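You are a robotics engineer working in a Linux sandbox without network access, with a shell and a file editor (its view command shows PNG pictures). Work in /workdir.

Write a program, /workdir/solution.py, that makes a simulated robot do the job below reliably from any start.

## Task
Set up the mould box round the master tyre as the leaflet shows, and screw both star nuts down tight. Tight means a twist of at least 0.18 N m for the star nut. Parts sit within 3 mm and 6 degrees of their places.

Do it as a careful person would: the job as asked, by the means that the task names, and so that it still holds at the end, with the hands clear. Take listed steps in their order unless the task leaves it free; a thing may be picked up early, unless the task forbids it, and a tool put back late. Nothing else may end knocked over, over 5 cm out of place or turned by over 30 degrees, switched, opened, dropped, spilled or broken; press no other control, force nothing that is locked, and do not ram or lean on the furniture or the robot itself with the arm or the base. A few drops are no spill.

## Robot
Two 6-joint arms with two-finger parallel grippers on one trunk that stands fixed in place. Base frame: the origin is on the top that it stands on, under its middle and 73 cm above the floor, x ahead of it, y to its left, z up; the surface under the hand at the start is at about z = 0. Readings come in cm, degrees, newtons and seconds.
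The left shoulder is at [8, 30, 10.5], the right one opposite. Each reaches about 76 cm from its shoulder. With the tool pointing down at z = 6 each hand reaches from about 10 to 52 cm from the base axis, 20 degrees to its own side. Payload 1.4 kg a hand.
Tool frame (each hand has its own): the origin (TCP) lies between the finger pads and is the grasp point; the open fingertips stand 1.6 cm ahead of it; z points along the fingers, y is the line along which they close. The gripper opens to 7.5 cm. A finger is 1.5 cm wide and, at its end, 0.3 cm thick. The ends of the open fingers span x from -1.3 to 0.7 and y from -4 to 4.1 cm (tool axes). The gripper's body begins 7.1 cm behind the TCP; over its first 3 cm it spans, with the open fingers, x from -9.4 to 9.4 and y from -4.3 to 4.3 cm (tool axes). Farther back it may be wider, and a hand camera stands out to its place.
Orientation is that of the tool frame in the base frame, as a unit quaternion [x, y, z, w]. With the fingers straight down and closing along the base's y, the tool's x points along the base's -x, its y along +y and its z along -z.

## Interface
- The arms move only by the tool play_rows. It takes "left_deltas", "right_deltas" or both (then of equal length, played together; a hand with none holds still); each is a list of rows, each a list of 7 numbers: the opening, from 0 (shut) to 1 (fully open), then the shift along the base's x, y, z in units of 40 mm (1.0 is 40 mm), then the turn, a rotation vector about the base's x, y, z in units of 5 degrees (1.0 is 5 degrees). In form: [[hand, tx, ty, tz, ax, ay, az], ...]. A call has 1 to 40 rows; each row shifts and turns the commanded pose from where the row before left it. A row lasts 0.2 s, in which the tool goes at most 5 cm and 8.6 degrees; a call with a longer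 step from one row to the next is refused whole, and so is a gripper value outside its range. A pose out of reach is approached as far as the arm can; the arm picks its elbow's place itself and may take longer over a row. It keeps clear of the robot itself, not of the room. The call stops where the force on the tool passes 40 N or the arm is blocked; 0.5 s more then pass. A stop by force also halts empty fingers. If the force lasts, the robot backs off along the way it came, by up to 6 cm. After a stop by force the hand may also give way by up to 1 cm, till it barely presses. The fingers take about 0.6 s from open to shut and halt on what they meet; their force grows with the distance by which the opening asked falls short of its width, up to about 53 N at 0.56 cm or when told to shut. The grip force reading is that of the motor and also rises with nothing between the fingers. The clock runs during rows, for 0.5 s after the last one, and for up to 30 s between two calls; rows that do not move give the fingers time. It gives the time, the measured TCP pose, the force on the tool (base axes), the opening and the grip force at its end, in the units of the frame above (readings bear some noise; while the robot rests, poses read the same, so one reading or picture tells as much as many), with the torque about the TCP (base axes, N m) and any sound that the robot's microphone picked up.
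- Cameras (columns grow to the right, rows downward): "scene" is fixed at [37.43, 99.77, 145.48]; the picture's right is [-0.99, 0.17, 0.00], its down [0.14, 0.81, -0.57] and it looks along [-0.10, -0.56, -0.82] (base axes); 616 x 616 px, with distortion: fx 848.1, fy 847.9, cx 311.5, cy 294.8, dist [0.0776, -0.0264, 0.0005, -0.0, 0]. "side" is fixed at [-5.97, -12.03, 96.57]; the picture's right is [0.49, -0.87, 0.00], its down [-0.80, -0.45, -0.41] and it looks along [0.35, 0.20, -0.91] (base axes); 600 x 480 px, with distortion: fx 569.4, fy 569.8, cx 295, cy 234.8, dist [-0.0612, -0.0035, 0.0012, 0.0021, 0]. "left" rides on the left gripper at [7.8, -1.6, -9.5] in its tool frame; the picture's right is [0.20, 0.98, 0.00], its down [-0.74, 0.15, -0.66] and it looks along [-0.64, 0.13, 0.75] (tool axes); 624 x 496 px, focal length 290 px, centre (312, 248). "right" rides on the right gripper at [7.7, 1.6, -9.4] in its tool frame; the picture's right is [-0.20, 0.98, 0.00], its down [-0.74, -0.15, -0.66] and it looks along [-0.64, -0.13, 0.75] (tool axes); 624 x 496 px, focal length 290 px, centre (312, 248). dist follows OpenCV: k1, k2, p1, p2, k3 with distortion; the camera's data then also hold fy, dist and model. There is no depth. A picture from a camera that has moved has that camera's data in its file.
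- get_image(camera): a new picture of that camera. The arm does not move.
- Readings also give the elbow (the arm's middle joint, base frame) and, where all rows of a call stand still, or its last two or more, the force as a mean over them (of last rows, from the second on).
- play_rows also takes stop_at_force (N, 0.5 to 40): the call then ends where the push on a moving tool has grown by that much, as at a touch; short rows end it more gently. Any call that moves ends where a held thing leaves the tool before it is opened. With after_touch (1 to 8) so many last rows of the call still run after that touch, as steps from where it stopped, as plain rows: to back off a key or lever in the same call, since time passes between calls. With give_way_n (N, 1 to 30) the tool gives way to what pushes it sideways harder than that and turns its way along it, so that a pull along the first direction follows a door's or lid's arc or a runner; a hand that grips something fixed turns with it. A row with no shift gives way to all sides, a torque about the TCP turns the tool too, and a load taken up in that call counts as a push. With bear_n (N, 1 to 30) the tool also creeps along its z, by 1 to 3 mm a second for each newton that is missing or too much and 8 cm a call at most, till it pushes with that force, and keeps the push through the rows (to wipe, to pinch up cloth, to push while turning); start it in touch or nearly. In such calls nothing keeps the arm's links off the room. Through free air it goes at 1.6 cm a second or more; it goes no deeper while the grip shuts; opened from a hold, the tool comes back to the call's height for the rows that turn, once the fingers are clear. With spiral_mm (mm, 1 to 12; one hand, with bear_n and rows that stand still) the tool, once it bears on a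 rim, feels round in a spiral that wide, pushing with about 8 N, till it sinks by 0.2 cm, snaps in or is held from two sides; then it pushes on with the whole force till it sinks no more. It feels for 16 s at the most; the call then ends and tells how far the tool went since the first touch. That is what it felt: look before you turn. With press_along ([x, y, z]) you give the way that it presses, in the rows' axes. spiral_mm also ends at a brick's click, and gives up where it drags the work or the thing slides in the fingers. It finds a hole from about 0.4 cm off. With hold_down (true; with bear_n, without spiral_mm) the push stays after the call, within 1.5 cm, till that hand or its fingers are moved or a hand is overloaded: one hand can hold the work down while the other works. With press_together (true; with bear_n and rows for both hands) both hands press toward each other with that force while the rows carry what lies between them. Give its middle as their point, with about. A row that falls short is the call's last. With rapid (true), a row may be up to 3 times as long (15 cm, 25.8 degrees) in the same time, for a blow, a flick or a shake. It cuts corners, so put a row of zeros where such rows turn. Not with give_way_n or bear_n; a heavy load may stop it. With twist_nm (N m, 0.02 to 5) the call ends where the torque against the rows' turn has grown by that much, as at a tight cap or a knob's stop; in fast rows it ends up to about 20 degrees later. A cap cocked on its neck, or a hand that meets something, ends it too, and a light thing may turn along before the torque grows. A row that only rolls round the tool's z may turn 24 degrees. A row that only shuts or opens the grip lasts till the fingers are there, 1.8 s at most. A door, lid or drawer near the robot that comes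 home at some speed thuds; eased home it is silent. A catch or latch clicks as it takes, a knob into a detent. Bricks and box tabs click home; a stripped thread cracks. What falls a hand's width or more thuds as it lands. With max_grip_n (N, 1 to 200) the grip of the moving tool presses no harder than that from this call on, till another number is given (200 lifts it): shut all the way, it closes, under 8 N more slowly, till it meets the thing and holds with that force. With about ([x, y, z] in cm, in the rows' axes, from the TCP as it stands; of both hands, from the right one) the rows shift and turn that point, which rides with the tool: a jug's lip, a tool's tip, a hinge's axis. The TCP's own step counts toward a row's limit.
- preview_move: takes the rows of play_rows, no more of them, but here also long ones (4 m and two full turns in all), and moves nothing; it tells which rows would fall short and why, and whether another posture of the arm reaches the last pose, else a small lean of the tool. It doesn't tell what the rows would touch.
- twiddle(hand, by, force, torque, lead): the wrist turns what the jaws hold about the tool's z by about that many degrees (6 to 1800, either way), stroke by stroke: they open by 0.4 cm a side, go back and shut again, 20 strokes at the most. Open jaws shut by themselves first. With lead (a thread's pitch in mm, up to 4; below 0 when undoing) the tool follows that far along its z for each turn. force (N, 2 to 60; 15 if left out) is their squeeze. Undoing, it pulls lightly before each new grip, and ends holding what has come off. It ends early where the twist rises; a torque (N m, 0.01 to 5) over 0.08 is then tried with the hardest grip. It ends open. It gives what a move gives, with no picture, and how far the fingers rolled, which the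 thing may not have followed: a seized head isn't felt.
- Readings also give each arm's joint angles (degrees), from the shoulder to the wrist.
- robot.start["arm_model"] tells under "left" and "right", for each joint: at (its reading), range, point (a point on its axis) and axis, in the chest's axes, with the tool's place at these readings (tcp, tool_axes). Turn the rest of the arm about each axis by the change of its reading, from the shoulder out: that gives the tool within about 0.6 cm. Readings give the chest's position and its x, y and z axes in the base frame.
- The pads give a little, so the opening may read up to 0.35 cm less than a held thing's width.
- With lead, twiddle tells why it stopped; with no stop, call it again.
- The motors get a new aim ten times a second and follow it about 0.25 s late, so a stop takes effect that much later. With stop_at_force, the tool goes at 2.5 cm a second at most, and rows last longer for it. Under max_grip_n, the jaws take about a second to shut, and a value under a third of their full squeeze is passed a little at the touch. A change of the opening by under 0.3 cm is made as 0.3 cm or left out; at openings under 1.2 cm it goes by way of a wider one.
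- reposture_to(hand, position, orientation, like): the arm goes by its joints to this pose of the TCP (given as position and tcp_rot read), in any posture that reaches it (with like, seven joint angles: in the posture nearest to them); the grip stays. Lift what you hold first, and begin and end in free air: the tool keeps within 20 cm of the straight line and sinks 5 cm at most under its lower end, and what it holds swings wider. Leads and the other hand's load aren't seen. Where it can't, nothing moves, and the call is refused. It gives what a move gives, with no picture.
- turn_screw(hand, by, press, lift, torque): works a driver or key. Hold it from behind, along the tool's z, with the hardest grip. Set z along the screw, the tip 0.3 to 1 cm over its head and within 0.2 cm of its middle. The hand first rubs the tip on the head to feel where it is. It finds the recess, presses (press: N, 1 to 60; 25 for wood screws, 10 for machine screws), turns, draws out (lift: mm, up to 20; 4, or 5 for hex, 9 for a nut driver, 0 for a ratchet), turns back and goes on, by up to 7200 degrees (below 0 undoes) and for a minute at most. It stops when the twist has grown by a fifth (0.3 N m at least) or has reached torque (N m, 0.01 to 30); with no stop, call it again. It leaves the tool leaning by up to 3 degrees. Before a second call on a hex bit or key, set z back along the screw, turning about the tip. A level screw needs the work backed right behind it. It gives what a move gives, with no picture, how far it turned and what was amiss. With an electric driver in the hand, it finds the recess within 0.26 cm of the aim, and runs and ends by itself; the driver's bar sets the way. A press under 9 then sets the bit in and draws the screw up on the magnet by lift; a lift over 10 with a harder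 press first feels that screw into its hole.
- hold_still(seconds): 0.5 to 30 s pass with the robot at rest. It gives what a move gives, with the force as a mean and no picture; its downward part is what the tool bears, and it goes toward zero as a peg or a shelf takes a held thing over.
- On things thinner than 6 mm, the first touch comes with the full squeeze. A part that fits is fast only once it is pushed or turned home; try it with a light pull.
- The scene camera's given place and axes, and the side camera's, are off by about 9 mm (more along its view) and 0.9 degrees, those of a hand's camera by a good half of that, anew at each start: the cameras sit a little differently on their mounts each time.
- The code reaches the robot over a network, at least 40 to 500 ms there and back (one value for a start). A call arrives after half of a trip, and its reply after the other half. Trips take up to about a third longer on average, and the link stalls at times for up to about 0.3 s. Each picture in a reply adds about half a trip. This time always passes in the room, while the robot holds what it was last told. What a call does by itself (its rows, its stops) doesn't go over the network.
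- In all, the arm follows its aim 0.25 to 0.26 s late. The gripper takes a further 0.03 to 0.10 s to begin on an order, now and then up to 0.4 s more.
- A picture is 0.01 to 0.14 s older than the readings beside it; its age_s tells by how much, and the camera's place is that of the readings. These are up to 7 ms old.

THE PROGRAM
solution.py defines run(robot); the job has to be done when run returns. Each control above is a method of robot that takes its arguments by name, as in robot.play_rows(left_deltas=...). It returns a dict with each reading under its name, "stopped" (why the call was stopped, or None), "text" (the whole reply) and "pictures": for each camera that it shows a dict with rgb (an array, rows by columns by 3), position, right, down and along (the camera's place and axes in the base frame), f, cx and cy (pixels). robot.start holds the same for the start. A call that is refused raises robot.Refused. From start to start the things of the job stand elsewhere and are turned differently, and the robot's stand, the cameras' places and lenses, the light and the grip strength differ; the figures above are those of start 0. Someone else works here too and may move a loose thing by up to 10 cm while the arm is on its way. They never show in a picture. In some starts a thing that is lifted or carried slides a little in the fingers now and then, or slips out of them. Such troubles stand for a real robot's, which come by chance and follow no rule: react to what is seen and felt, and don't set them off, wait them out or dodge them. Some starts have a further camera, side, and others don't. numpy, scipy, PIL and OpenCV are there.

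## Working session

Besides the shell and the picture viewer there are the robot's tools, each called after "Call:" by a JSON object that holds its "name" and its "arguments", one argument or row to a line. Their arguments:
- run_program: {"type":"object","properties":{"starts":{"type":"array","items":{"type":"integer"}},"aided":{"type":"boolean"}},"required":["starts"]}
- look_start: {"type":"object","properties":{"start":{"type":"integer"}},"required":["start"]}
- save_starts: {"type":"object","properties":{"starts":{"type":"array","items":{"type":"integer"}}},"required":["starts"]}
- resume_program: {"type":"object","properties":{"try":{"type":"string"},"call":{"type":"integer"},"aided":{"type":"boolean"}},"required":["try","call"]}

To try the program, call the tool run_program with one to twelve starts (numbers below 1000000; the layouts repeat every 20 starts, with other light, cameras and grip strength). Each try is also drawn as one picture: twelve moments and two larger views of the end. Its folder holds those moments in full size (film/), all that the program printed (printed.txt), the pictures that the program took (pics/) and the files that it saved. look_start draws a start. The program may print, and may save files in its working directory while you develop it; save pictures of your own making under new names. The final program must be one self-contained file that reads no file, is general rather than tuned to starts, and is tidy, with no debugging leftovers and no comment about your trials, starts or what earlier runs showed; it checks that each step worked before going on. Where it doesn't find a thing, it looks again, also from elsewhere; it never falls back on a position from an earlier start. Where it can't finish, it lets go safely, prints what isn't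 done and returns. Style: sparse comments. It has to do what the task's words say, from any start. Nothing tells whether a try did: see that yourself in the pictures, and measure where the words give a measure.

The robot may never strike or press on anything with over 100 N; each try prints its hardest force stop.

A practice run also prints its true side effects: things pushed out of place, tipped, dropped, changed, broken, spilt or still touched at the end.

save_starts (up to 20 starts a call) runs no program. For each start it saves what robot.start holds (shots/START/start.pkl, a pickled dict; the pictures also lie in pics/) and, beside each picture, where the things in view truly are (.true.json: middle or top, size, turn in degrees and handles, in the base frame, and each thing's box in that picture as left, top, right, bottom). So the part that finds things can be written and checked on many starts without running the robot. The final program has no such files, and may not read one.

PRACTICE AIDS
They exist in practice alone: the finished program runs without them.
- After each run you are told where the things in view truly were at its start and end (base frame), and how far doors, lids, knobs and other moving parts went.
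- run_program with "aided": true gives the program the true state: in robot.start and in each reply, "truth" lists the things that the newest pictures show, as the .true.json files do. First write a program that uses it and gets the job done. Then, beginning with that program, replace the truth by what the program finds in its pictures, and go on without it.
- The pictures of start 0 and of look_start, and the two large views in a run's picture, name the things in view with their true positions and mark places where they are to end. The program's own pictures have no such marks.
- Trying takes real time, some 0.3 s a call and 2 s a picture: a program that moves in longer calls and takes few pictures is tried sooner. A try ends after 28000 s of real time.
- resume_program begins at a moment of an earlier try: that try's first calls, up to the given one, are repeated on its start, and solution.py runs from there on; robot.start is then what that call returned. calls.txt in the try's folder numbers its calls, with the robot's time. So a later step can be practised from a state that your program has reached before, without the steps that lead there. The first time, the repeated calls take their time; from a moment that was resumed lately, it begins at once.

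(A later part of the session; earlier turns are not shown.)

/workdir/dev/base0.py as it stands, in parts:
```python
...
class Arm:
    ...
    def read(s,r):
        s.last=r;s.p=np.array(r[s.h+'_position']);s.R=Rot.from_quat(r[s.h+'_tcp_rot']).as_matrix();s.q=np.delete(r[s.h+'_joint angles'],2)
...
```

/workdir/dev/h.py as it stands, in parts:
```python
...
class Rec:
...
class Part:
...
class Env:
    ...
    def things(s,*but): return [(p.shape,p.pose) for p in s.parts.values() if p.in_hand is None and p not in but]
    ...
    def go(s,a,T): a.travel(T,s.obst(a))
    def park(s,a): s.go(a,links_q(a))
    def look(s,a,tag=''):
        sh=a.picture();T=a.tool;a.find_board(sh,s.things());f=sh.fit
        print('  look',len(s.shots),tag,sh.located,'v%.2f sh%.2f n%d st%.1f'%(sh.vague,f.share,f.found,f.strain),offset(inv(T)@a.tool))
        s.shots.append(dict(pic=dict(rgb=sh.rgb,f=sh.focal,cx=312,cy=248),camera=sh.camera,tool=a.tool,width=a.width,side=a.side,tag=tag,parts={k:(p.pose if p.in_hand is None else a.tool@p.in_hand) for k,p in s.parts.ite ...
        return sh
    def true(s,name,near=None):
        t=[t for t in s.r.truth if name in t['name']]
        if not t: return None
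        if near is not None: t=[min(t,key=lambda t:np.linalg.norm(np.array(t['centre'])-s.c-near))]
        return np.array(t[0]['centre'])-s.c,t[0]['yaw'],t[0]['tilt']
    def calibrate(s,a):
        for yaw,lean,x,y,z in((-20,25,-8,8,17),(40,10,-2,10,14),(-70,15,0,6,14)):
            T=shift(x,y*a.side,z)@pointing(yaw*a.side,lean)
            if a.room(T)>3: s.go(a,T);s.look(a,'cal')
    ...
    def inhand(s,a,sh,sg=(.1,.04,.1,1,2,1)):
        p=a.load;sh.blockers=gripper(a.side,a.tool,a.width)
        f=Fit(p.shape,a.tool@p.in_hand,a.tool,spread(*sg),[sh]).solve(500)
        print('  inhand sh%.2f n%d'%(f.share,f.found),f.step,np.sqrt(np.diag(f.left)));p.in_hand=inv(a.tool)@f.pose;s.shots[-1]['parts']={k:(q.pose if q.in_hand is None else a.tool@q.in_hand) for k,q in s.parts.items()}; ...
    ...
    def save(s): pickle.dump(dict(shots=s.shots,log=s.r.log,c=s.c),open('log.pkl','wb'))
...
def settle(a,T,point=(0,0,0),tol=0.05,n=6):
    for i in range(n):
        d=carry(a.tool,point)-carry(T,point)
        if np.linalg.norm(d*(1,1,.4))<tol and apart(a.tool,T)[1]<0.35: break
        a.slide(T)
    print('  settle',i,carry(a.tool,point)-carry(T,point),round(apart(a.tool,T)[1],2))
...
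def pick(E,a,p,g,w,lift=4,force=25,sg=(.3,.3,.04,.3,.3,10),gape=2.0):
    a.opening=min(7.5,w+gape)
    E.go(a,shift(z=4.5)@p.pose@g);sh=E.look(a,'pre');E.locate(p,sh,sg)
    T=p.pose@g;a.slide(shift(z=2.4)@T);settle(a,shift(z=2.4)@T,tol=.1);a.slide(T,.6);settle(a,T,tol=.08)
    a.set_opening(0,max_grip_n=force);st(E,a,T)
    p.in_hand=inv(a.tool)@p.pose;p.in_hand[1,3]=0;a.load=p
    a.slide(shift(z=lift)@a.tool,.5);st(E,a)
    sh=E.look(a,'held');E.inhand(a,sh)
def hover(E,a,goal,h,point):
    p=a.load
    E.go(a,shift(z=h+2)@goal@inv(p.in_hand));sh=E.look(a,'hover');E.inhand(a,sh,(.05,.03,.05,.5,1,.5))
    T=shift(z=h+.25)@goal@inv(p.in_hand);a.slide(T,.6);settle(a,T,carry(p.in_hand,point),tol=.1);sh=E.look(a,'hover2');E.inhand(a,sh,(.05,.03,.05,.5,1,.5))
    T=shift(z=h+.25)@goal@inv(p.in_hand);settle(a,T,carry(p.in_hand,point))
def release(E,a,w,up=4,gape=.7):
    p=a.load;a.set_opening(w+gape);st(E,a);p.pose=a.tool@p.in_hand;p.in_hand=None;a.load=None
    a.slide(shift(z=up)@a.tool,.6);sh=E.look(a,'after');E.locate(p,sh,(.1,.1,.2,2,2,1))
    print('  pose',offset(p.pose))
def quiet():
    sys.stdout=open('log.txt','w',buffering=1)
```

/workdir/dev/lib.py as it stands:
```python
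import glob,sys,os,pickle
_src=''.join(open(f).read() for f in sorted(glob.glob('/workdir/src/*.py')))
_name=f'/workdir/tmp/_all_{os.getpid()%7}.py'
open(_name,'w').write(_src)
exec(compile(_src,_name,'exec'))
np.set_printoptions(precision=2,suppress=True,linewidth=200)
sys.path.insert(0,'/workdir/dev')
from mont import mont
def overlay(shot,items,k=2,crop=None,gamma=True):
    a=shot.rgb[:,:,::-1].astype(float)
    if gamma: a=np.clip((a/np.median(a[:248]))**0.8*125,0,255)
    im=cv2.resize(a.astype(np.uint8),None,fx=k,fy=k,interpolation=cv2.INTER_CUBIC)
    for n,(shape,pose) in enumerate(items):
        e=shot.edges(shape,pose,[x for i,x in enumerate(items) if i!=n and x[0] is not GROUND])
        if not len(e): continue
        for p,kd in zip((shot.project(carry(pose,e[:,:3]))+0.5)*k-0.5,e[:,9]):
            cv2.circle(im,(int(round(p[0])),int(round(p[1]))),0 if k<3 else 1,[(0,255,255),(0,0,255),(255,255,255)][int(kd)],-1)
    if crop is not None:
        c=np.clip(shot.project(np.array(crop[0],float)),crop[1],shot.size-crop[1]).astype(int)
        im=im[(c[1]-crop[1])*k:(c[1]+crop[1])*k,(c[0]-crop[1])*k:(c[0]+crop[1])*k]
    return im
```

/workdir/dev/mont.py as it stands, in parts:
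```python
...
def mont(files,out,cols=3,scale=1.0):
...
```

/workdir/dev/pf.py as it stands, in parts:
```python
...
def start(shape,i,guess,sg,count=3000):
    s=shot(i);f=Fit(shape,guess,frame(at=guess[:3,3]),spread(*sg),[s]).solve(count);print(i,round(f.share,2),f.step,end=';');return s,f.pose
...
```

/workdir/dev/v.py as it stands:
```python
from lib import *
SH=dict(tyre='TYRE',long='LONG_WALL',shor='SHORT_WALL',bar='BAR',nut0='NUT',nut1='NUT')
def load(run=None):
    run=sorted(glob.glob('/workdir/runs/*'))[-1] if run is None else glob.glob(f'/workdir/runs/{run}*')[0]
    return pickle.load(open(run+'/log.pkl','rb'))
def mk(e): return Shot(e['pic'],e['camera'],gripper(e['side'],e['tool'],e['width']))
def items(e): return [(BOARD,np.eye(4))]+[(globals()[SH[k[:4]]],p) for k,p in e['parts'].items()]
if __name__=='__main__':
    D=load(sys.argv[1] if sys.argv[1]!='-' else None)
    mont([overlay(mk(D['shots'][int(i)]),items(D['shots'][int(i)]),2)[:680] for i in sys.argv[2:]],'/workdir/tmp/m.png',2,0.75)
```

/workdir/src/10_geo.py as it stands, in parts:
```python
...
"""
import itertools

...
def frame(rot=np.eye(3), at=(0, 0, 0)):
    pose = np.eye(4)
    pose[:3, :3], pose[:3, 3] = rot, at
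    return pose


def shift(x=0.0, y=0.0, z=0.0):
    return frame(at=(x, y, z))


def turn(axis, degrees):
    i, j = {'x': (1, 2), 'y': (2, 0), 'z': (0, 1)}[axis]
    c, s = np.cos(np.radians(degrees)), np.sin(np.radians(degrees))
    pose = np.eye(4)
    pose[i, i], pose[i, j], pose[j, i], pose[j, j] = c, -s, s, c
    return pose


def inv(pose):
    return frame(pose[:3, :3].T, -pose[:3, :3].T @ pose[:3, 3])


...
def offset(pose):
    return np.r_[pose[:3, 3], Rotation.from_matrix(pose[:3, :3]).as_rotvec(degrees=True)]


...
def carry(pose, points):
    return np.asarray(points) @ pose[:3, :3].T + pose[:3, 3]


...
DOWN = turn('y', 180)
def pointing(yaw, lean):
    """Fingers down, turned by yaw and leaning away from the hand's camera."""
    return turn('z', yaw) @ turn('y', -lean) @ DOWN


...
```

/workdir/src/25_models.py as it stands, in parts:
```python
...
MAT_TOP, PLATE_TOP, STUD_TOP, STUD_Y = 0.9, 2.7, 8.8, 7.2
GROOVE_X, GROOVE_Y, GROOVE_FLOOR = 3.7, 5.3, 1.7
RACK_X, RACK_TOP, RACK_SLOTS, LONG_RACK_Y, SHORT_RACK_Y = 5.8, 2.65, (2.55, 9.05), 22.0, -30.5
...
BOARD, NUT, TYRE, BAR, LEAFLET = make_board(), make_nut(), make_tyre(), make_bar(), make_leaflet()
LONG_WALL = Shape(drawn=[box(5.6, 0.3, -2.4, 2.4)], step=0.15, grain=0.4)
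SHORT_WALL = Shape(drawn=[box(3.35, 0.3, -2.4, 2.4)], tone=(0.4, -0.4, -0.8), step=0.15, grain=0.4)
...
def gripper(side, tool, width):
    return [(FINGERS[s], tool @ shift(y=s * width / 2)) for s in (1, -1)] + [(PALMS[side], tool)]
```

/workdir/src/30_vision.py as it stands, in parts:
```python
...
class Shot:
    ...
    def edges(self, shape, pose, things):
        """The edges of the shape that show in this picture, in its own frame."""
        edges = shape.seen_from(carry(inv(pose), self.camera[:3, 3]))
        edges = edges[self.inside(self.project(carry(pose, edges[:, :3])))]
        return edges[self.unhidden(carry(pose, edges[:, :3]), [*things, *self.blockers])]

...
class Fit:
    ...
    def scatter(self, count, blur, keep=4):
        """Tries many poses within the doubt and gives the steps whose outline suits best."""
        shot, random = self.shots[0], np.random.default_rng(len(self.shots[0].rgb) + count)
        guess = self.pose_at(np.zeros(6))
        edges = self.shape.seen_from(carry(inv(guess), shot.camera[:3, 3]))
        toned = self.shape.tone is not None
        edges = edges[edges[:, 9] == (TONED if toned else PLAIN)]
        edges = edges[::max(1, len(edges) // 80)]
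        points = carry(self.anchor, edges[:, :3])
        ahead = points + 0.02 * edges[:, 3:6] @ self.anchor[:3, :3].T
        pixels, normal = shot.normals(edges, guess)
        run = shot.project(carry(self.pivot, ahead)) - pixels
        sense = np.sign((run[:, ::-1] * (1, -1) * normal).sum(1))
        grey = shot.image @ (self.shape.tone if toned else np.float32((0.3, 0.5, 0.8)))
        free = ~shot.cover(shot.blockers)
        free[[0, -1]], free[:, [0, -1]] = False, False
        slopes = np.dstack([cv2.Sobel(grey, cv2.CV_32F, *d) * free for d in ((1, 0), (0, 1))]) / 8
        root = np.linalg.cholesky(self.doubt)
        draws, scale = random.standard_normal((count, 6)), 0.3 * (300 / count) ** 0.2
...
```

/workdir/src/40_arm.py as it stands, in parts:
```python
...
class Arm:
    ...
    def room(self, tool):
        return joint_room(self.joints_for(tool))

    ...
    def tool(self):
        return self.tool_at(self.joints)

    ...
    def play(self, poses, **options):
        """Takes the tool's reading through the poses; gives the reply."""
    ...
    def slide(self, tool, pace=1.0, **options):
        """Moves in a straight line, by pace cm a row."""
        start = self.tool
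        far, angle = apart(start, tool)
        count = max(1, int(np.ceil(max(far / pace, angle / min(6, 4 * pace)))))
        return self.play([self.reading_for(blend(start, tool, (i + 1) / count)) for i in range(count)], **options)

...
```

```bash
cd /workdir; sed -i 's/GROOVE_FLOOR = 3.7, 5.3, 1.7/GROOVE_FLOOR = 3.7, 5.3, 1.9/' src/25_models.py
sed -i 's/^import itertools$/import collections\nimport itertools/' src/10_geo.py
cat > src/45_grasps.py <<'E'
# ---------------------------------------------------------------- ways to hold the parts

Grasp = collections.namedtuple('Grasp', 'pose width cost')
LEANS = (0, 10, -10, 20, -20, 30, -30, 40, 50)
ON_EDGE = turn('x', 90)


def pinches(spots, yaws, leans, width, cost=0.0, axes=np.eye(4)):
    """Grasps with the fingers' last centimetre on the spots, each given as x, z and its cost."""
    return [Grasp(axes @ turn('z', yaw) @ shift(x, 0, z) @ pointing(0, lean) @ shift(z=-1.05), width,
                  cost + extra + (min(abs(lean), abs(abs(lean) - 90), 180 - abs(lean)) / 30) ** 2)
            for x, z, extra in spots for yaw in yaws for lean in leans]


def wall_grasps(half):
    spots = [(x, 2.4 - depth, abs(x) / 2 + 1.5 * (1.4 - depth))
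             for x in (0, 0.8, -0.8, 1.4, -1.4, half - 1.3, 1.3 - half) for depth in (1.4, 0.9)]
    flat = [(x, 0.35, 1 + abs(x) / 4) for x in (0, half - 1.5, 1.5 - half)]
    return (pinches(spots, (0, 180), LEANS, 0.6)
            + [grasp for axes in (ON_EDGE, inv(ON_EDGE)) for grasp in pinches(flat, (0, 180), LEANS, 4.8, 1, axes)])


def nut_grasps():
    flats, lobes, around = range(0, 360, 60), range(30, 390, 60), range(0, 360, 30)
    return (pinches([(0, 0.2, 0)], flats, LEANS + (60, 75, 90, -60, -75, -90), 2.42)
            + pinches([(0, -0.2, 0)], flats, LEANS, 2.42, 0, DOWN)
            + pinches([(0, 0.25, 0)], lobes, (60, 75, 90, 105, 120, -60, -75, -90, -105, -120), 2.69, 1)
            + [grasp for yaw in around
               for grasp in pinches([(0, 0.1, 0)], (0, 180), (0,), 1.6, 1, turn('z', yaw) @ ON_EDGE)])


def tyre_grasps():
    around = range(0, 360, 20)
    return (pinches([(0, 0.0, 0)], around, LEANS, 4.6)
            + [grasp for yaw in around
               for grasp in pinches([(0, 1.2, 0)], (0, 180), (0,), 1.7, 1, turn('z', yaw) @ ON_EDGE)])


def bar_grasps():
    spots = [(x, 0.68, abs(x) / 2) for x in (0, 1.5, -1.5, 3, -3)]
    under = [(x, -0.3, 1) for x in (0, 3, -3)]
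    edge = [grasp for axes in (ON_EDGE, inv(ON_EDGE))
            for grasp in pinches([(x, 0.6, 1) for x in (4, -4)], (0, 180), LEANS, 0.7, 1, shift(z=0.35) @ axes)]
    return pinches(spots, (0, 180), LEANS, 3.8) + pinches(under, (0, 180), LEANS, 3.8, 1, DOWN) + edge
E
cat >> dev/h.py <<'E'
GR={id(LONG_WALL):wall_grasps(5.6),id(SHORT_WALL):wall_grasps(3.35),id(NUT):nut_grasps(),id(TYRE):tyre_grasps(),id(BAR):bar_grasps()}
def choose(E,p,goals,arms,ok=lambda g:True,h=3):
    C=[];ob=E.things(p)+[(BOARD,np.eye(4)),(LEAFLET,shift(16))]
    for a in arms:
        for g in filter(ok,GR[id(p.shape)]):
            T=p.pose@g.pose;r=min(a.room(T),a.room(shift(z=4.5)@T))
            if r<2 or T[2,2]>-.5: continue
            for G in goals:
                U=G@g.pose;r2=min(a.room(U),a.room(shift(z=h)@U))
                if r2>2: C.append((g.cost+4/r+4/r2,a,g,G,T,U,r,r2))
    C.sort(key=lambda c:c[0]);best=None
    for c,a,g,G,T,U,r,r2 in C:
        if best and c>best[0]: break
        f1=gap(gripper(a.side,T,g.width+1.2),ob,1);f2=gap(gripper(a.side,U,g.width+.7),ob,1)
        if min(f1,f2)>0.05:
            c+=.3/f1+.3/f2
            if not best or c<best[0]: best=(c,a,g,G,f1,f2,r,r2)
    c,a,g,G,*x=best;print('choose',c,a.name,offset(g.pose),np.array(x));return a,g,G
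def checkpoint(E,name):
    st=dict(c=E.c,parts={k:p.pose for k,p in E.parts.items()},arms=[(a.state,a.doubt,a.opening) for a in(E.L,E.R)])
    pickle.dump(st,open(f'/workdir/tmp/ck_{name}.pkl','wb'));print('CHECKPOINT',name,E.r.n)
def restore(robot,name):
    E=Env.__new__(Env);E.r=Rec(robot);E.L=Arm(E.r,'left');E.R=Arm(E.r,'right');E.L.other=E.R;E.R.other=E.L;E.shots=[]
    st=pickle.load(open(f'/workdir/tmp/ck_{name}.pkl','rb'));E.c=st['c']
    E.parts={k:Part(dict(tyre=TYRE,long=LONG_WALL,shor=SHORT_WALL,bar=BAR,nut0=NUT,nut1=NUT)[k[:4]],p) for k,p in st['parts'].items()}
    for a,s in zip((E.L,E.R),st['arms']): a.state,a.doubt,a.opening=s
    return E
def down(E,a,goal,h,extra=0.3,step=0.3):
    T=goal@inv(a.load.in_hand);z0=a.tool[2,3];n=int((h+.25+extra)/step)+1
    for i in range(n):
        a.play([shift(z=-step/2)@a.reading,shift(z=-step)@a.reading]);st(E,a,T)
        if a.tool[2,3]-T[2,3]>h+.25-step*(i+1)+0.55: break
E
cat > solution.py <<'E'
import sys; sys.path.insert(0,'/workdir/dev')
from h import *
def run(robot):
    quiet();E=Env(robot);L,R=E.L,E.R
    try:
        E.park(R);E.calibrate(L)
        p=E.parts['tyre'];p.pose=frame(at=p.pose[:3,3]);print('TYRE')
        pick(E,L,p,shift(z=0.95)@pointing(-20,0),4.6,sg=(.3,.3,.04,.3,.3,.1))
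        goal=shift(z=4.05);hover(E,L,goal,1.35,(0,0,-.5));down(E,L,goal,1.35)
        release(E,L,4.6);p.pose=goal
        for i in(0,1):
            p=E.parts['long%d'%i];print('LONG')
            pick(E,L,p,shift(z=1.9)@pointing(180,0),.6,sg=(.1,.1,.04,1,1,.5),lift=3.5)
            goal=shift(3.7*(2*i-1),0,GROOVE_FLOOR+2.4)@turn('z',90);hover(E,L,goal,.8,(0,0,-2.4));down(E,L,goal,.8)
            release(E,L,.6);p.pose=goal
        E.park(L);E.calibrate(R);checkpoint(E,'long')
        for i in(0,1):
            p=E.parts['short%d'%i];print('SHORT')
            a,g,goal=choose(E,p,[shift(0,5.3*(1-2*i),4.3)@turn('z',k) for k in(0,180)],[R],h=6.5)
            pick(E,a,p,g.pose,.6,sg=(.1,.1,.04,1,1,.5),lift=3.5)
            hover(E,a,goal,4.8,(0,0,-2.4));a.slide(shift(z=1.05)@goal@inv(p.in_hand),.3);st(E,a,goal@inv(p.in_hand));sh=E.look(a);E.inhand(a,sh,(.05,.03,.05,.5,1,.5))
            settle(a,shift(z=1.05)@goal@inv(p.in_hand),carry(p.in_hand,(0,0,-2.4)));down(E,a,goal,.8)
            release(E,a,.6);p.pose=goal;print(E.true('short',goal[:3,3]))
        p=E.parts['bar'];print('BAR')
        a,g,goal=choose(E,p,[shift(0,0,6.7)@turn('z',k) for k in(90,-90)],[R],h=4)
        pick(E,a,p,g.pose,3.8,sg=(.2,.2,.1,1,1,2),lift=3.5,gape=1.6)
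        hover(E,a,goal,2.1,(0,0,0));down(E,a,goal,2.1);release(E,a,3.8);p.pose=goal;print(E.true('bar'))
        checkpoint(E,'bar')
    finally: E.save()
E
```

```text
(no output)
```

Call:
{"name": "run_program", "arguments": {
  "starts": [0],
  "aided": true
}}

```text
start 0: the program crashed; ended at 155 s after 96 calls; force stops 0; side effects: none; picture: runs/012_start0/film.png
truly, at the start (base frame, cm): master tyre middle [22.5, 24.4, 1.8], turned 23.0 degrees; long mould wall middle [33.7, 32.3, 3.3], turned -90.0 degrees; short mould wall middle [33.7, -20.2, 3.3], turned -90.0 degrees; long mould wall middle [40.2, 32.3, 3.3], turned -90.0 degrees; short mould wall middle [40.2, -20.2, 3.3], turned -90.0 degrees; pouring bar middle [36.2, -8.2, 3.1], turned 0.0 degrees; star nut middle [29.0, -3.2, 1.7], turned -19.0 degrees; star nut middle [21.9, -19.9, 1.7], turned -81.0 degrees; mould base plate middle [31.2, 10.3, 4.9], turned -90.0 degrees; mould project board middle [31.2, 10.3, 1.4], turned -90.0 degrees; yellow resin bottle middle [62.7, -32.7, 6.3], turned -98.0 degrees; teal resin bottle middle [59.7, -42.2, 6.3], turned -118.0 degrees; mould leaflet middle [57.8, 9.5, 13.3], turned -88.0 degrees; silicone tub middle [59.7, 59.3, 5.0], turned -76.0 degrees
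truly, at the end (base frame, cm): master tyre middle [31.2, 10.3, 4.1], turned 23.0 degrees; long mould wall middle [27.5, 10.3, 4.3], turned -90.0 degrees; short mould wall middle [33.7, -20.2, 3.3], turned -90.0 degrees; long mould wall middle [34.9, 10.3, 4.3], turned -90.0 degrees; short mould wall middle [40.2, -20.2, 3.3], turned -90.0 degrees; pouring bar middle [36.2, -8.2, 3.1], turned 0.0 degrees; star nut middle [29.0, -3.2, 1.7], turned -19.0 degrees; star nut middle [21.9, -19.9, 1.7], turned -80.0 degrees; yellow resin bottle middle [62.7, -32.7, 6.3], turned -98.0 degrees; mould base plate middle [31.2, 10.3, 4.9], turned -90.0 degrees; mould project board middle [31.2, 10.3, 1.4], turned -90.0 degrees; teal resin bottle middle [59.7, -42.2, 6.3], turned -118.0 degrees; mould leaflet middle [57.8, 9.5, 13.3], turned -88.0 degrees; silicone tub middle [59.7, 59.3, 5.0], turned -76.0 degrees
Traceback (most recent call last):
  File "solution.py", line 20, in run
    pick(E,a,p,g.pose,.6,sg=(.1,.1,.04,1,1,.5),lift=3.5)
    ~~~~^^^^^^^^^^^^^^^^^^^^^^^^^^^^^^^^^^^^^^^^^^^^^^^^
  File "/workdir/dev/h.py", line 72, in pick
    E.go(a,shift(z=4.5)@p.pose@g);sh=E.look(a,'pre');E.locate(p,sh,sg)
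                                     ~~~~~~^^^^^^^^^
  File "/workdir/dev/h.py", line 38, in look
    sh=a.picture();T=a.tool;a.find_board(sh,s.things());f=sh.fit
                            ~~~~~~~~~~~~^^^^^^^^^^^^^^^
  File "/workdir/tmp/_all_4.py", line 606, in find_board
    fit.solve(3000 if vague > 0.5 else 0, 4 + vague, (6, 4, 3, 2.5, 2, 1.5))
    ~~~~~~~~~^^^^^^^^^^^^^^^^^^^^^^^^^^^^^^^^^^^^^^^^^^^^^^^^^^^^^^^^^^^^^^^
  File "/workdir/tmp/_all_4.py", line 498, in solve
    starts = [np.zeros(6)] + (self.scatter(count, blur) if count else [])
                              ~~~~~~~~~~~~^^^^^^^^^^^^^
  File "/workdir/tmp/_all_4.py", line 450, in scatter
    slope = (shot.sample(here, field) * unit(there - here)[..., ::-1] * (-1, 1)).sum(2) * sense
             ~~~~~~~~~~~^^^^^^^^^^^^^
  File "/workdir/tmp/_all_4.py", line 351, in sample
    return cv2.remap(self.image if image is None else image, pixels[..., 0], pixels[..., 1],
           ~~~~~~~~~^^^^^^^^^^^^^^^^^^^^^^^^^^^^^^^^^^^^^^^^^^^^^^^^^^^^^^^^^^^^^^^^^^^^^^^^
cv2.error: OpenCV(4.12.0) /io/opencv/modules/imgproc/src/imgwarp.cpp:1703: error: (-215:Assertion failed) !_map1.empty() in function 'remap'
```

```bash
cd /workdir; sed -n '/CHECKPOINT long/,$p' $(ls -d runs/* | tail -1)/log.txt | cut -c1-130
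```

```text
CHECKPOINT long 94
SHORT
choose 3.8606479586943583 right [ -0.8    0.     1.67   0.   130.     0.  ] [ 0.87  0.22 21.15 22.11]
```

```bash
cd /workdir; python - <<'E'
s=open('src/30_vision.py').read()
s=s.replace("""        edges = edges[::max(1, len(edges) // 80)]
""","""        edges = edges[::max(1, len(edges) // 80)]
        if len(edges) < 10:
            return []
""")
open('src/30_vision.py','w').write(s)
E
cd dev; cat > p1.py <<'E'
from h import *
st=pickle.load(open('/workdir/shots/0/start.pkl','rb'))
class F: start=st
A=[Arm(F,'left'),Arm(F,'right')]
W=[(LONG_WALL,shift(x,0,4.3)@turn('z',90)) for x in(3.7,-3.7)]+[(TYRE,shift(z=4.05)),(BOARD,np.eye(4)),(LEAFLET,shift(16))]
def lean(g): return round(np.degrees(np.arctan2((g.pose[:3,2]*g.pose[1,1])[0],-g.pose[2,2])))
GS=[g for g in GR[id(SHORT_WALL)] if g.width<1]
free={}
for i,g in enumerate(GS):
    free[i]=gap(gripper(1,shift(0,5.3,4.3)@g.pose,1.3),W,1)
print({(round(float((g.pose@shift(z=1.05))[0,3]),1),round(float((g.pose@shift(z=1.05))[2,3]),1),lean(g)):round(float(free[i]),2) for i,g in enumerate(GS) if g.pose[1,1]>0 and free[i]>0.1})
for c in((31.2,10.3),(36.2,0.3),(36.2,15.3),(31.2,5.3),(36.2,5.3),(36.2,-4.7)):
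  for a in A: a.state[:2]=-np.array(c)
  for y in(5.3,-5.3):
    for a in A:
      out=[]
      for x in RACK_SLOTS:
        P=shift(x,SHORT_RACK_Y,3.3)@turn('z',90);L={}
        for i,g in enumerate(GS):
            if free[i]<0.2: continue
            T=P@g.pose;r=min(a.room(T),a.room(shift(z=2.5)@T))
            r2=max(min(a.room(U),a.room(shift(z=5.2)@U)) for U in(shift(0,y,4.3)@turn('z',k)@g.pose for k in(0,180)))
            if min(r,r2)>2: L[lean(g)]=max(L.get(lean(g),0),round(min(r,r2)))
        out.append(L)
      if any(out): print(c,y,a.name,out)
E
python p1.py
```

```text
{(0.0, 1.0, 50): 0.22, (0.0, 1.5, -20): 0.17, (0.0, 1.5, 40): 0.2, (0.0, 1.5, 50): 0.29, (0.8, 1.5, -10): 0.22, (-0.8, 1.0, 40): 0.21, (-0.8, 1.5, 20): 0.11, (-0.8, 1.5, 30): 0.25, (-0.8, 1.5, 40): 0.3, (-0.8, 1.5, 50): 0.37, (1.4, 1.5, 0): 0.17, (-1.4, 1.0, 30): 0.19, (-1.4, 1.5, 20): 0.19, (-1.4, 1.5, 30): 0.3, (-1.4, 1.5, 40): 0.26, (-2.0, 1.5, 20): 0.24, (-2.0, 1.5, 30): 0.13}
(31.2, 10.3) 5.3 left [{50: 29, 40: 36, 30: 10}, {50: 29, 40: 10}]
(31.2, 10.3) 5.3 right [{50: 25, 40: 13}, {50: 25, 40: 13}]
(31.2, 10.3) -5.3 left [{50: 46, 40: 41, 30: 10}, {50: 38, 40: 10}]
(31.2, 10.3) -5.3 right [{50: 25, 40: 28, 30: 25, 20: 16}, {50: 25, 40: 25, 30: 24, 20: 16}]
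(36.2, 0.3) 5.3 right [{40: 11, 30: 15, 20: 13}, {40: 7, 30: 10, 20: 12}]
(36.2, 0.3) -5.3 right [{40: 11, 30: 15, 20: 17}, {40: 7, 30: 10, 20: 12}]
(36.2, 15.3) 5.3 left [{50: 29, 40: 38, 30: 19}, {50: 29, 40: 5}]
(36.2, 15.3) -5.3 left [{50: 43, 40: 43, 30: 19}, {50: 34, 40: 5}]
(36.2, 15.3) -5.3 right [{50: 37, 40: 29, 30: 15}, {50: 31, 40: 27, 30: 15}]
(31.2, 5.3) 5.3 left [{50: 36, 40: 12}, {50: 6}]
(31.2, 5.3) 5.3 right [{50: 10, 40: 19, -10: 5, 30: 16, 20: 5}, {50: 13, 40: 18, -10: 5, 30: 16, 20: 5}]
(31.2, 5.3) -5.3 left [{50: 40, 40: 12}, {50: 6}]
(31.2, 5.3) -5.3 right [{50: 10, 40: 19, 30: 21, 20: 22}, {50: 13, 40: 18, 30: 19, 20: 19}]
(36.2, 5.3) 5.3 left [{50: 19}, {}]
(36.2, 5.3) 5.3 right [{50: 12, 40: 18, 30: 13}, {50: 11, 40: 14, 30: 13}]
(36.2, 5.3) -5.3 left [{50: 19}, {}]
(36.2, 5.3) -5.3 right [{50: 12, 40: 18, 30: 20, 20: 20}, {50: 11, 40: 14, 30: 15, 20: 15}]
(36.2, -4.7) 5.3 right [{50: 13, 40: 19, 30: 20, 20: 20}, {50: 12, 40: 14, 30: 15, 20: 15}]
(36.2, -4.7) -5.3 right [{50: 13, 40: 19, 30: 20, 20: 20}, {50: 12, 40: 14, 30: 15, 20: 15}]
```

```bash
cd /workdir; sed -i 's/for depth in (1.4, 0.9)\]/for depth in (1.4, 1.0, 0.65)]/' src/45_grasps.py
python - <<'E'
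s=open('/workdir/dev/h.py').read()
s=s.replace("f2=gap(gripper(a.side,U,g.width+.7),ob,1)","f2=gap(gripper(a.side,U,g.width+.35),ob,1)")
open('/workdir/dev/h.py','w').write(s)
s=open('/workdir/solution.py').read()
a=s.index("        E.park(R)");b=s.index("        for i in(0,1):\n            p=E.parts['short")
s=s[:a]+s[b:]
s=s.replace("E=Env(robot)","E=restore(robot,'long')").replace("h=6.5","h=5.4").replace("hover(E,a,goal,4.8,","hover(E,a,goal,4.8,").replace("try:\n","try:\n        E.go(R,shift(-4,-8,15)@pointing(20,20));E.look(R);E.go(R,shift(0,-12,13)@pointing(60,20));E.look(R)\n")
open('/workdir/solution.py','w').write(s)
E
sed -i 's/shift(z=h+2)@goal/shift(z=h+(2 if h<3 else .8))@goal/' dev/h.py; tail -3 runs/012_start0/calls.txt; grep -B4 CHECKPOINT runs/012_start0/log.txt
```

```text
94 149.0 s get_image
95 154.2 s play_rows
96 154.5 s get_image
  locate sh0.91 n91 [-0.07  0.04 -0.05 -0.9  -0.82 -0.48] [0.05 0.05 0.19 1.08 1.09 0.17]
  pose [ 3.74 -0.09  4.31 -2.09  0.16 89.41]
  look 18 cal False v2.43 sh0.45 n362 st2.6 [0. 0. 0. 0. 0. 0.]
  look 19 cal True v2.44 sh0.97 n617 st2.3 [-0.36  0.49  0.04  2.02 -0.66 -1.66]
CHECKPOINT long 94
```

Call:
{"name": "resume_program", "arguments": {
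  "try": "012_start0",
  "call": 94,
  "aided": true
}}

```text
start 0: the program crashed; ended at 287 s after 85 calls; force stops 0; side effects: none; picture: runs/013_start0/film.png
truly, at the start (base frame, cm): master tyre middle [22.5, 24.4, 1.8], turned 23.0 degrees; long mould wall middle [33.7, 32.3, 3.3], turned -90.0 degrees; short mould wall middle [33.7, -20.2, 3.3], turned -90.0 degrees; long mould wall middle [40.2, 32.3, 3.3], turned -90.0 degrees; short mould wall middle [40.2, -20.2, 3.3], turned -90.0 degrees; pouring bar middle [36.2, -8.2, 3.1], turned 0.0 degrees; star nut middle [29.0, -3.2, 1.7], turned -19.0 degrees; star nut middle [21.9, -19.9, 1.7], turned -81.0 degrees; mould base plate middle [31.2, 10.3, 4.9], turned -90.0 degrees; mould project board middle [31.2, 10.3, 1.4], turned -90.0 degrees; yellow resin bottle middle [62.7, -32.7, 6.3], turned -98.0 degrees; teal resin bottle middle [59.7, -42.2, 6.3], turned -118.0 degrees; mould leaflet middle [57.8, 9.5, 13.3], turned -88.0 degrees; silicone tub middle [59.7, 59.3, 5.0], turned -76.0 degrees
truly, at the end (base frame, cm): master tyre middle [31.2, 10.3, 4.1], turned 23.0 degrees; long mould wall middle [27.5, 10.3, 4.3], turned -90.0 degrees; short mould wall middle [31.2, 15.6, 4.3], turned 180.0 degrees; long mould wall middle [35.1, 10.3, 4.3], turned -90.0 degrees; short mould wall middle [31.2, 5.0, 4.3], turned -180.0 degrees; pouring bar middle [36.1, -8.3, 3.1], turned 0.0 degrees; star nut middle [29.0, -3.2, 1.7], turned -19.0 degrees; star nut middle [21.9, -19.9, 1.7], turned -80.0 degrees; mould base plate middle [31.2, 10.3, 4.9], turned -90.0 degrees; mould project board middle [31.2, 10.3, 1.4], turned -90.0 degrees; mould leaflet middle [57.8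, 9.5, 13.3], turned -88.0 degrees; yellow resin bottle middle [62.7, -32.7, 6.3], turned -98.0 degrees; teal resin bottle middle [59.7, -42.2, 6.3], turned -118.0 degrees; silicone tub middle [59.7, 59.3, 5.0], turned -76.0 degrees
Traceback (most recent call last):
  File "solution.py", line 17, in run
    hover(E,a,goal,2.1,(0,0,0));down(E,a,goal,2.1);release(E,a,3.8);p.pose=goal;print(E.true('bar'))
    ~~~~~^^^^^^^^^^^^^^^^^^^^^^
  File "/workdir/dev/h.py", line 80, in hover
    E.go(a,shift(z=h+(2 if h<3 else .8))@goal@inv(p.in_hand));sh=E.look(a,'hover');E.inhand(a,sh,(.05,.03,.05,.5,1,.5))
    ~~~~^^^^^^^^^^^^^^^^^^^^^^^^^^^^^^^^^^^^^^^^^^^^^^^^^^^^^
  File "/workdir/dev/h.py", line 35, in go
    def go(s,a,T): a.travel(T,s.obst(a))
                   ~~~~~~~~^^^^^^^^^^^^^
  File "/workdir/tmp/_all_2.py", line 696, in travel
    raise Trouble('the arm did not get there')
lib.Trouble: the arm did not get there
```

```bash
cd /workdir; cat $(ls -d runs/* | tail -1)/log.txt | cut -c1-125
```

```text
  look 0  True v0.29 sh0.98 n562 st1.9 [ 0.01 -0.    0.09 -0.08  0.05  0.19]
  look 1  True v0.23 sh0.97 n569 st2.0 [ 0.03 -0.02 -0.11 -0.    0.03 -0.13]
SHORT
choose 3.321781291782389 right [ -0.8    0.     1.67   0.   130.     0.  ] [ 0.87  0.35 21.25 24.76]
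  look 2 pre True v0.50 sh0.00 n210 st4.4 [ 0.13 -0.25 -0.25 -0.14 -0.05 -0.18]
  locate sh0.84 n81 [ 0.02  0.04  0.02  0.12  0.84 -0.4 ] [0.02 0.09 0.02 0.29 0.4  0.16]
  settle 4 [ 0.01  0.04 -0.04] 0.29
  settle 3 [ 0.08 -0.   -0.  ] 0.22
   at [ 0.04  0.04  0.04  0.07  0.23 -0.02] F [0.6, -0.7, 0.1] T [-0.03, 0.05, -0.02] w 0.53 27.5
   at [  2.53 -31.25   8.33] F [-0.9, 0.7, -2.1] T [0.06, -0.02, 0.0] w 0.53 27.7
  look 3 held True v0.22 sh0.00 n175 st1.2 [ 0.06 -0.03  0.   -0.1  -0.08 -0.04]
  inhand sh0.62 n99 [-0.04 -0.02 -0.02  0.09 -0.53  0.22] [0.02 0.01 0.05 0.15 0.61 0.22]
  look 4 hover True v0.23 sh0.84 n231 st8.3 [ 0.07  0.05  0.21  0.31  0.35 -0.27]
  inhand sh0.63 n98 [ 0.    0.01  0.02 -0.02 -0.49 -0.08] [0.02 0.01 0.04 0.13 0.46 0.19]
  settle 0 [-0.01 -0.01 -0.03] 0.19
  look 5 hover2 True v0.13 sh0.94 n245 st2.4 [ 0.01 -0.02  0.05  0.09  0.03 -0.09]
  inhand sh0.62 n98 [-0.01 -0.    0.01  0.03 -0.06 -0.06] [0.02 0.01 0.04 0.13 0.47 0.18]
  settle 5 [ 0.13 -0.12 -0.07] 0.4
   at [ 0.02  0.2   1.05 -0.1  -0.24  0.18] F [0.3, 2.6, 0.3] T [-0.08, 0.02, 0.03] w 0.53 27.6
  look 6  True v0.19 sh0.96 n205 st2.4 [0.04 0.02 0.11 0.05 0.06 0.08]
  inhand sh0.61 n97 [ 0.01 -0.01  0.02 -0.06  0.16  0.08] [0.03 0.01 0.04 0.14 0.44 0.2 ]
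  settle 2 [ 0.01 -0.03 -0.05] 0.21
   at [ 0.02 -0.04  0.94 -0.02 -0.2  -0.05] F [1.6, 7.8, 1.5] T [0.0, 0.04, -0.01] w 0.53 27.6
   at [ 0.02 -0.02  0.71 -0.01 -0.21 -0.05] F [0.2, 1.8, 0.6] T [-0.01, -0.03, -0.03] w 0.53 27.1
   at [-0.   -0.02  0.41  0.09 -0.21  0.  ] F [0.5, 1.7, 0.8] T [-0.04, -0.02, -0.02] w 0.53 27.8
   at [ 0.03 -0.03  0.23  0.09 -0.22  0.  ] F [0.5, 2.6, 1.2] T [-0.04, -0.04, 0.0] w 0.53 27.7
   at [ 0.03 -0.01  0.05  0.09 -0.22  0.01] F [1.9, 4.0, 3.5] T [-0.05, -0.03, -0.02] w 0.53 27.5
   at [-0.87  5.31  6.01] F [0.2, 1.4, -0.1] T [0.04, -0.03, -0.05] w 1.33 0.1
  look 7 after True v0.18 sh0.96 n238 st2.2 [-0.04  0.01  0.1   0.1   0.05  0.02]
  locate sh0.85 n69 [ 0.    0.02  0.08  0.42 -0.73 -0.13] [0.1  0.02 0.03 0.65 0.45 0.28]
  pose [-0.05  5.32  4.38  0.72 -0.59 -0.02]
(array([0. , 5.3, 4.3]), 180.0, 0)
SHORT
choose 3.276897747941587 right [ -0.8    0.     1.67   0.   130.     0.  ] [ 0.87  0.35 18.68 44.03]
  look 8 pre True v0.21 sh0.00 n197 st1.3 [ 0.04 -0.01 -0.02 -0.14 -0.09 -0.01]
  locate sh0.68 n72 [ 0.02 -0.02 -0.01 -0.3  -0.32  0.23] [0.02 0.08 0.03 0.27 0.37 0.16]
  settle 0 [ 0.07  0.04 -0.06] 0.14
  settle 3 [ 0.05  0.02 -0.  ] 0.18
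   at [0.08 0.01 0.02 0.11 0.14 0.15] F [-0.7, -0.7, 0.1] T [0.0, -0.01, -0.01] w 0.53 27.6
   at [  8.96 -31.31   8.03] F [-0.3, 0.4, -1.6] T [0.02, -0.01, -0.06] w 0.53 24.9
  look 9 held True v0.18 sh0.00 n183 st3.3 [-0.05 -0.09 -0.05 -0.01 -0.09 -0.14]
  inhand sh0.75 n112 [-0.07 -0.02  0.03  0.08 -2.47 -0.06] [0.03 0.01 0.06 0.13 0.57 0.2 ]
  look 10 hover True v0.19 sh0.92 n170 st1.5 [ 0.01 -0.08  0.   -0.09  0.08  0.03]
  inhand sh0.74 n110 [ 0.    0.01  0.01 -0.2   0.53 -0.03] [0.02 0.01 0.04 0.13 0.46 0.2 ]
  settle 2 [-0.06 -0.06 -0.06] 0.28
  look 11 hover2 True v0.15 sh0.89 n164 st0.8 [ 0.03 -0.02  0.02 -0.04  0.06  0.06]
  inhand sh0.89 n126 [-0.02 -0.01 -0.    0.37 -0.55  0.06] [0.02 0.01 0.04 0.15 0.53 0.21]
  settle 4 [-0.01 -0.01 -0.03] 0.21
   at [ 0.21 -0.09  1.54  0.31 -0.42 -0.16] F [-0.1, 0.1, 1.5] T [-0.06, 0.02, 0.01] w 0.53 24.1
  look 12  True v0.17 sh0.94 n133 st3.7 [ 0.04  0.05 -0.11 -0.05  0.02 -0.08]
  inhand sh0.18 n30 [-0.   -0.01  0.    0.21 -0.18 -0.04] [0.04 0.02 0.04 0.29 0.72 0.37]
  settle 5 [ 0.1  -0.01 -0.04] 0.18
   at [ 0.08 -0.04  0.95  0.11 -0.24  0.01] F [3.0, 3.5, 0.5] T [-0.02, -0.02, 0.04] w 0.53 24.8
   at [ 0.1  -0.02  0.74  0.26 -0.35 -0.05] F [2.8, 2.1, 1.0] T [-0.02, -0.03, 0.04] w 0.53 24.4
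   at [ 0.13 -0.07  0.51  0.51 -0.35 -0.32] F [0.8, -4.9, -1.0] T [0.04, -0.13, 0.02] w 0.53 24.4
   at [ 0.14 -0.05  0.35  0.25 -0.24 -0.31] F [0.5, -1.9, -0.2] T [0.02, -0.07, 0.01] w 0.53 24.6
   at [ 0.12 -0.03  0.14  0.15 -0.24 -0.36] F [1.3, 0.1, 1.5] T [-0.01, -0.08, 0.04] w 0.53 24.4
   at [-1.18 -5.25  5.77] F [1.2, 1.2, 1.4] T [-0.01, -0.05, -0.02] w 1.33 0.0
  look 13 after True v0.18 sh0.94 n174 st1.8 [ 0.01 -0.05 -0.03 -0.15  0.01  0.13]
  locate sh0.90 n45 [-0.   -0.08 -0.03  0.98  0.04 -0.52] [0.1  0.06 0.07 1.51 1.32 0.64]
  pose [-0.32 -5.34  4.07  1.21  0.91 -0.19]
(array([ 0. , -5.3,  4.3]), -180.0, 1)
BAR
choose 1.5053155201289181 right [ -0.36   0.     1.67   0.   160.     0.  ] [ 1.    0.95 34.88 12.12]
  look 14 pre True v0.18 sh0.37 n200 st6.6 [ 0.09  0.13  0.01 -0.08 -0.17  0.12]
  locate sh0.95 n199 [ 0.12 -0.04 -0.12  0.1  -0.54  0.07] [0.02 0.01 0.02 0.29 0.15 0.07]
  settle 1 [-0.03 -0.04  0.12] 0.23
  settle 0 [ 0.05 -0.   -0.03] 0.23
   at [-0.02 -0.01 -0.28 -0.12  0.34  0.06] F [0.3, 0.4, 0.3] T [-0.03, -0.03, 0.0] w 3.76 21.3
   at [  4.63 -18.73   6.05] F [-0.3, 0.8, -2.6] T [0.04, -0.04, -0.01] w 3.76 26.6
  look 15 held True v0.17 sh0.90 n227 st8.9 [ 0.1   0.12 -0.09 -0.19  0.01  0.04]
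  inhand sh0.90 n184 [-0.05  0.    0.03  0.17  0.32  0.08] [0.01 0.01 0.01 0.25 0.09 0.09]
   >> 85 play_rows right joints allow a turn about the tool's z of: [90.0, -150.0] | stopped in row 4 (right hand): the held 
```

```bash
cd /workdir/dev; python - <<'E'
from v import *
D=load();print(D['log'][-1][2]['text']);print([k for k in D['log'][-1][2]]);print(D['log'][-1][2]['stopped']);print(np.array(D['log'][-1][1]['right_deltas'])[:5])
ims=[overlay(mk(D['shots'][i]),items(D['shots'][i]),3)[150:850,450:1400] for i in(4,11,12,13,14,15)]
mont(ims,'/workdir/tmp/m.png',3,0.65)
E
```

```text
time_s: 287.1
left_position: [24.6, 36.61, 19.5]
left_tcp_rot: [-0.171, 0.974, 0.03, 0.148]
left_force: [0.0, -0.1, 0.5]
left_wrist_torque: [-0.01, 0.01, -0.05]
left_gripper_width: 1.33
left_gripper_force: 0.0
left_joint angles: [-19.1, -20.0, 0.0, 104.2, 78.4, 90.7, 0.6]
left_elbow: [-0.69, 27.69, 35.29]
right_position: [36.32, -6.66, 10.5]
right_tcp_rot: [-0.066, 0.986, 0.017, 0.15]
right_force: [1.3, 0.2, 0.5]
right_wrist_torque: [-0.03, 0.08, 0.04]
right_gripper_width: 0.0
right_gripper_force: 41.0
right_joint angles: [37.8, 18.4, 0.0, 87.0, 59.2, 97.9, 29.2]
right_elbow: [14.2, -23.7, 35.61]
right joints allow a turn about the tool's z of: [90.0, -150.0]
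chest position: [-0.01, -0.0, 10.49]
chest axes: [[1.0, 0.0, 0.0], [0.0, 1.0, 0.0], [0.0, 0.0, 1.0]]
stopped in row 4 (right hand): the held thing left the tool; the commanded pose is now the measured one
['stopped', 'text', 'time_s', 'left_position', 'left_tcp_rot', 'left_force', 'left_wrist_torque', 'left_gripper_width', 'left_gripper_force', 'left_joint angles', 'left_elbow', 'right_position', 'right_tcp_rot', 'right_force', 'right_wrist_torque', 'right_gripper_width', 'right_gripper_force', 'right_joint angles', 'right_elbow', "right joints allow a turn about the tool's z of", 'chest position', 'chest axes', 'stopped in row 4 (right hand)']
stopped in row 4 (right hand): the held thing left the tool; the commanded pose is now the measured one
[[ 0.    0.01  0.    0.37  0.   -0.    0.  ]
 [ 0.   -0.01 -0.01  0.38  0.   -0.    0.  ]
 [ 0.    0.04  0.32  0.16 -0.01  0.13  1.12]
 [ 0.    0.02  0.31  0.15  0.    0.11  1.12]
 [ 0.    0.01  0.31  0.15  0.01  0.09  1.12]]
```

View /workdir/tmp/m.png

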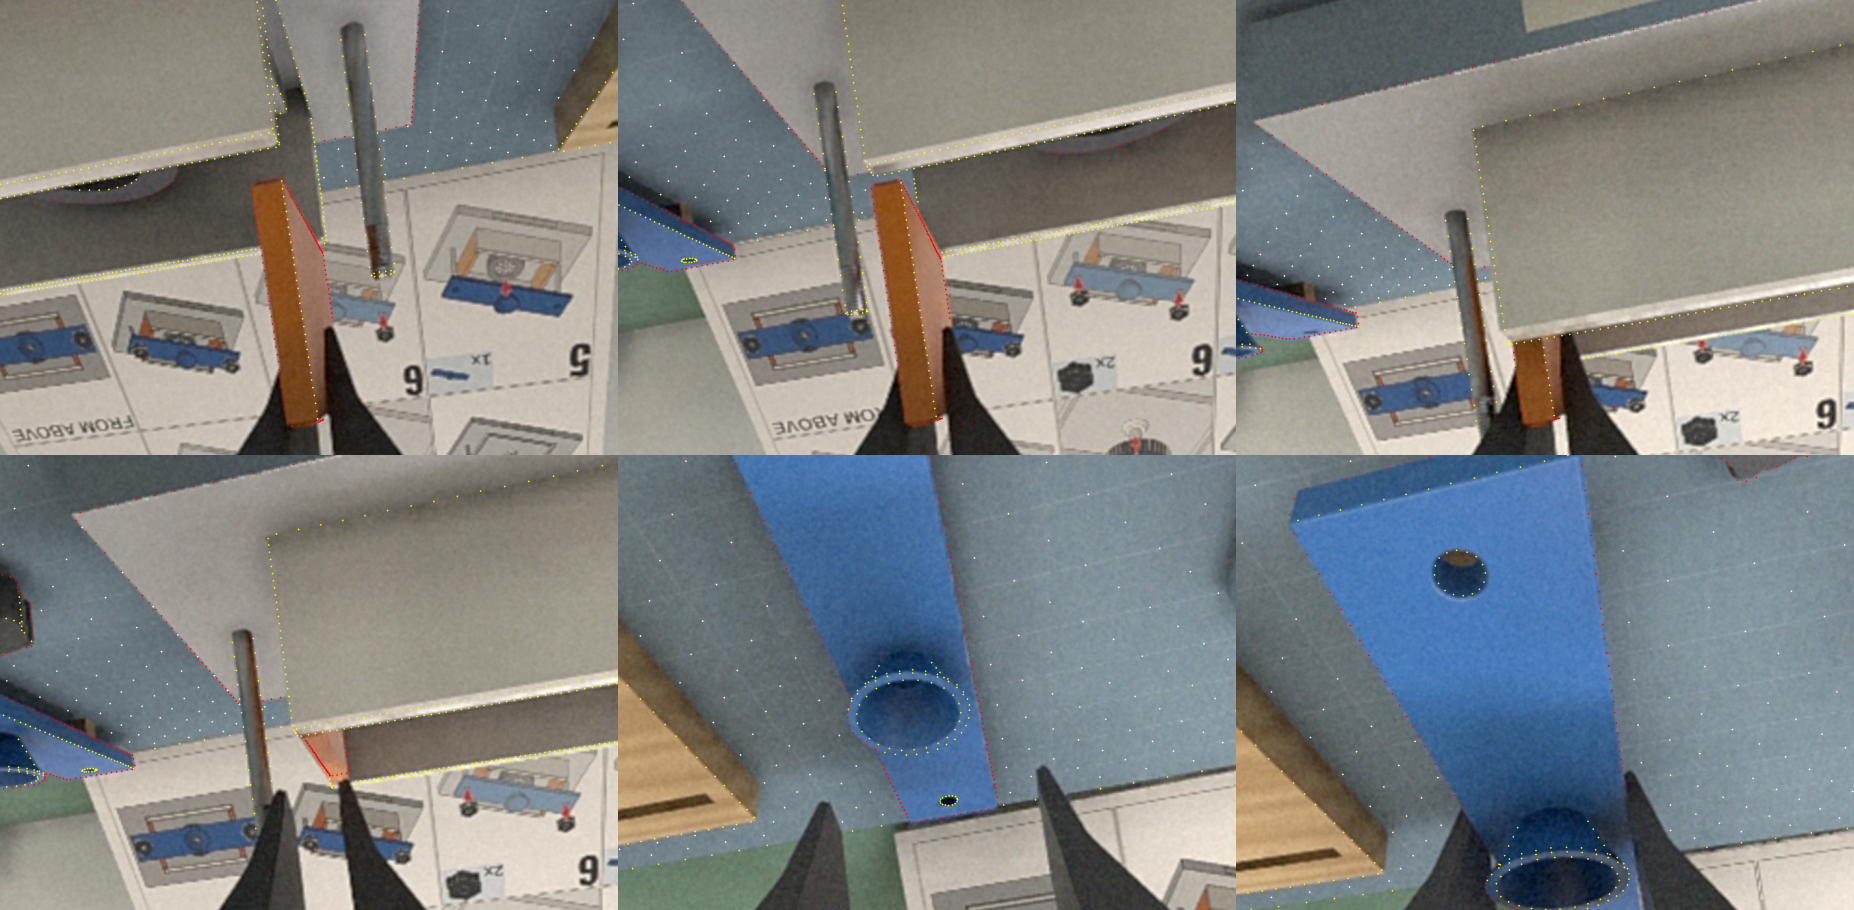

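```bash
cd /workdir/dev; python - <<'E'
from v import *
D=load();E=load('011')
for i in(7,8,10,11,12,13,14): print(i,[(t['centre'],t['tilt']) for t in D['shots'][i]['truth'] if 'wall' in t['name']])
def c(e,k,p,r=45,z=6,ov=True):
    sh=mk(e);return overlay(sh,[x for x in items(e)[1:]] if ov else [],z,(carry(e['parts'][k],p),r))
S=D['shots'];T=E['shots']
ims=[c(S[3],'short0',(-3.35,0,-2.4)),c(S[11],'short1',(-3.35,0,-2.4)),c(S[11],'short1',(-3.35,0,2.4)),c(S[2],'short0',(-3.35,0,2.4),ov=False),c(T[9],'long0',(5.6,0,2.4),ov=False),c(T[11],'long0',(5.6,0,0),ov=False)]
mont(ims,'/workdir/tmp/m.png',3)
E
```

```text
7 [([27.5, 10.3, 4.3], 0), ([31.2, 15.6, 4.3], 0), ([34.9, 10.3, 4.3], 0), ([40.2, -20.2, 3.3], 0)]
8 [([27.5, 10.3, 4.3], 0), ([31.2, 15.6, 4.3], 0), ([34.9, 10.3, 4.3], 0), ([40.2, -20.2, 3.3], 0)]
10 [([27.5, 10.3, 4.3], 0), ([31.2, 15.6, 4.3], 0), ([34.9, 10.3, 4.3], 0), ([31.1, 5.1, 10.3], 3)]
11 [([27.5, 10.3, 4.3], 0), ([31.2, 15.6, 4.3], 0), ([34.9, 10.3, 4.3], 0), ([30.9, 5.0, 9.2], 2)]
12 [([27.3, 10.3, 4.3], 7), ([31.2, 15.6, 4.3], 0), ([35.1, 10.3, 4.3], 6), ([31.1, 5.0, 5.8], 2)]
13 [([27.5, 10.3, 4.3], 0), ([31.2, 15.6, 4.3], 0), ([35.1, 10.3, 4.3], 6), ([31.2, 5.0, 4.3], 1)]
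14 [([27.5, 10.3, 4.3], 0), ([31.2, 15.6, 4.3], 0), ([35.1, 10.3, 4.3], 6), ([31.2, 5.0, 4.3], 0)]
```

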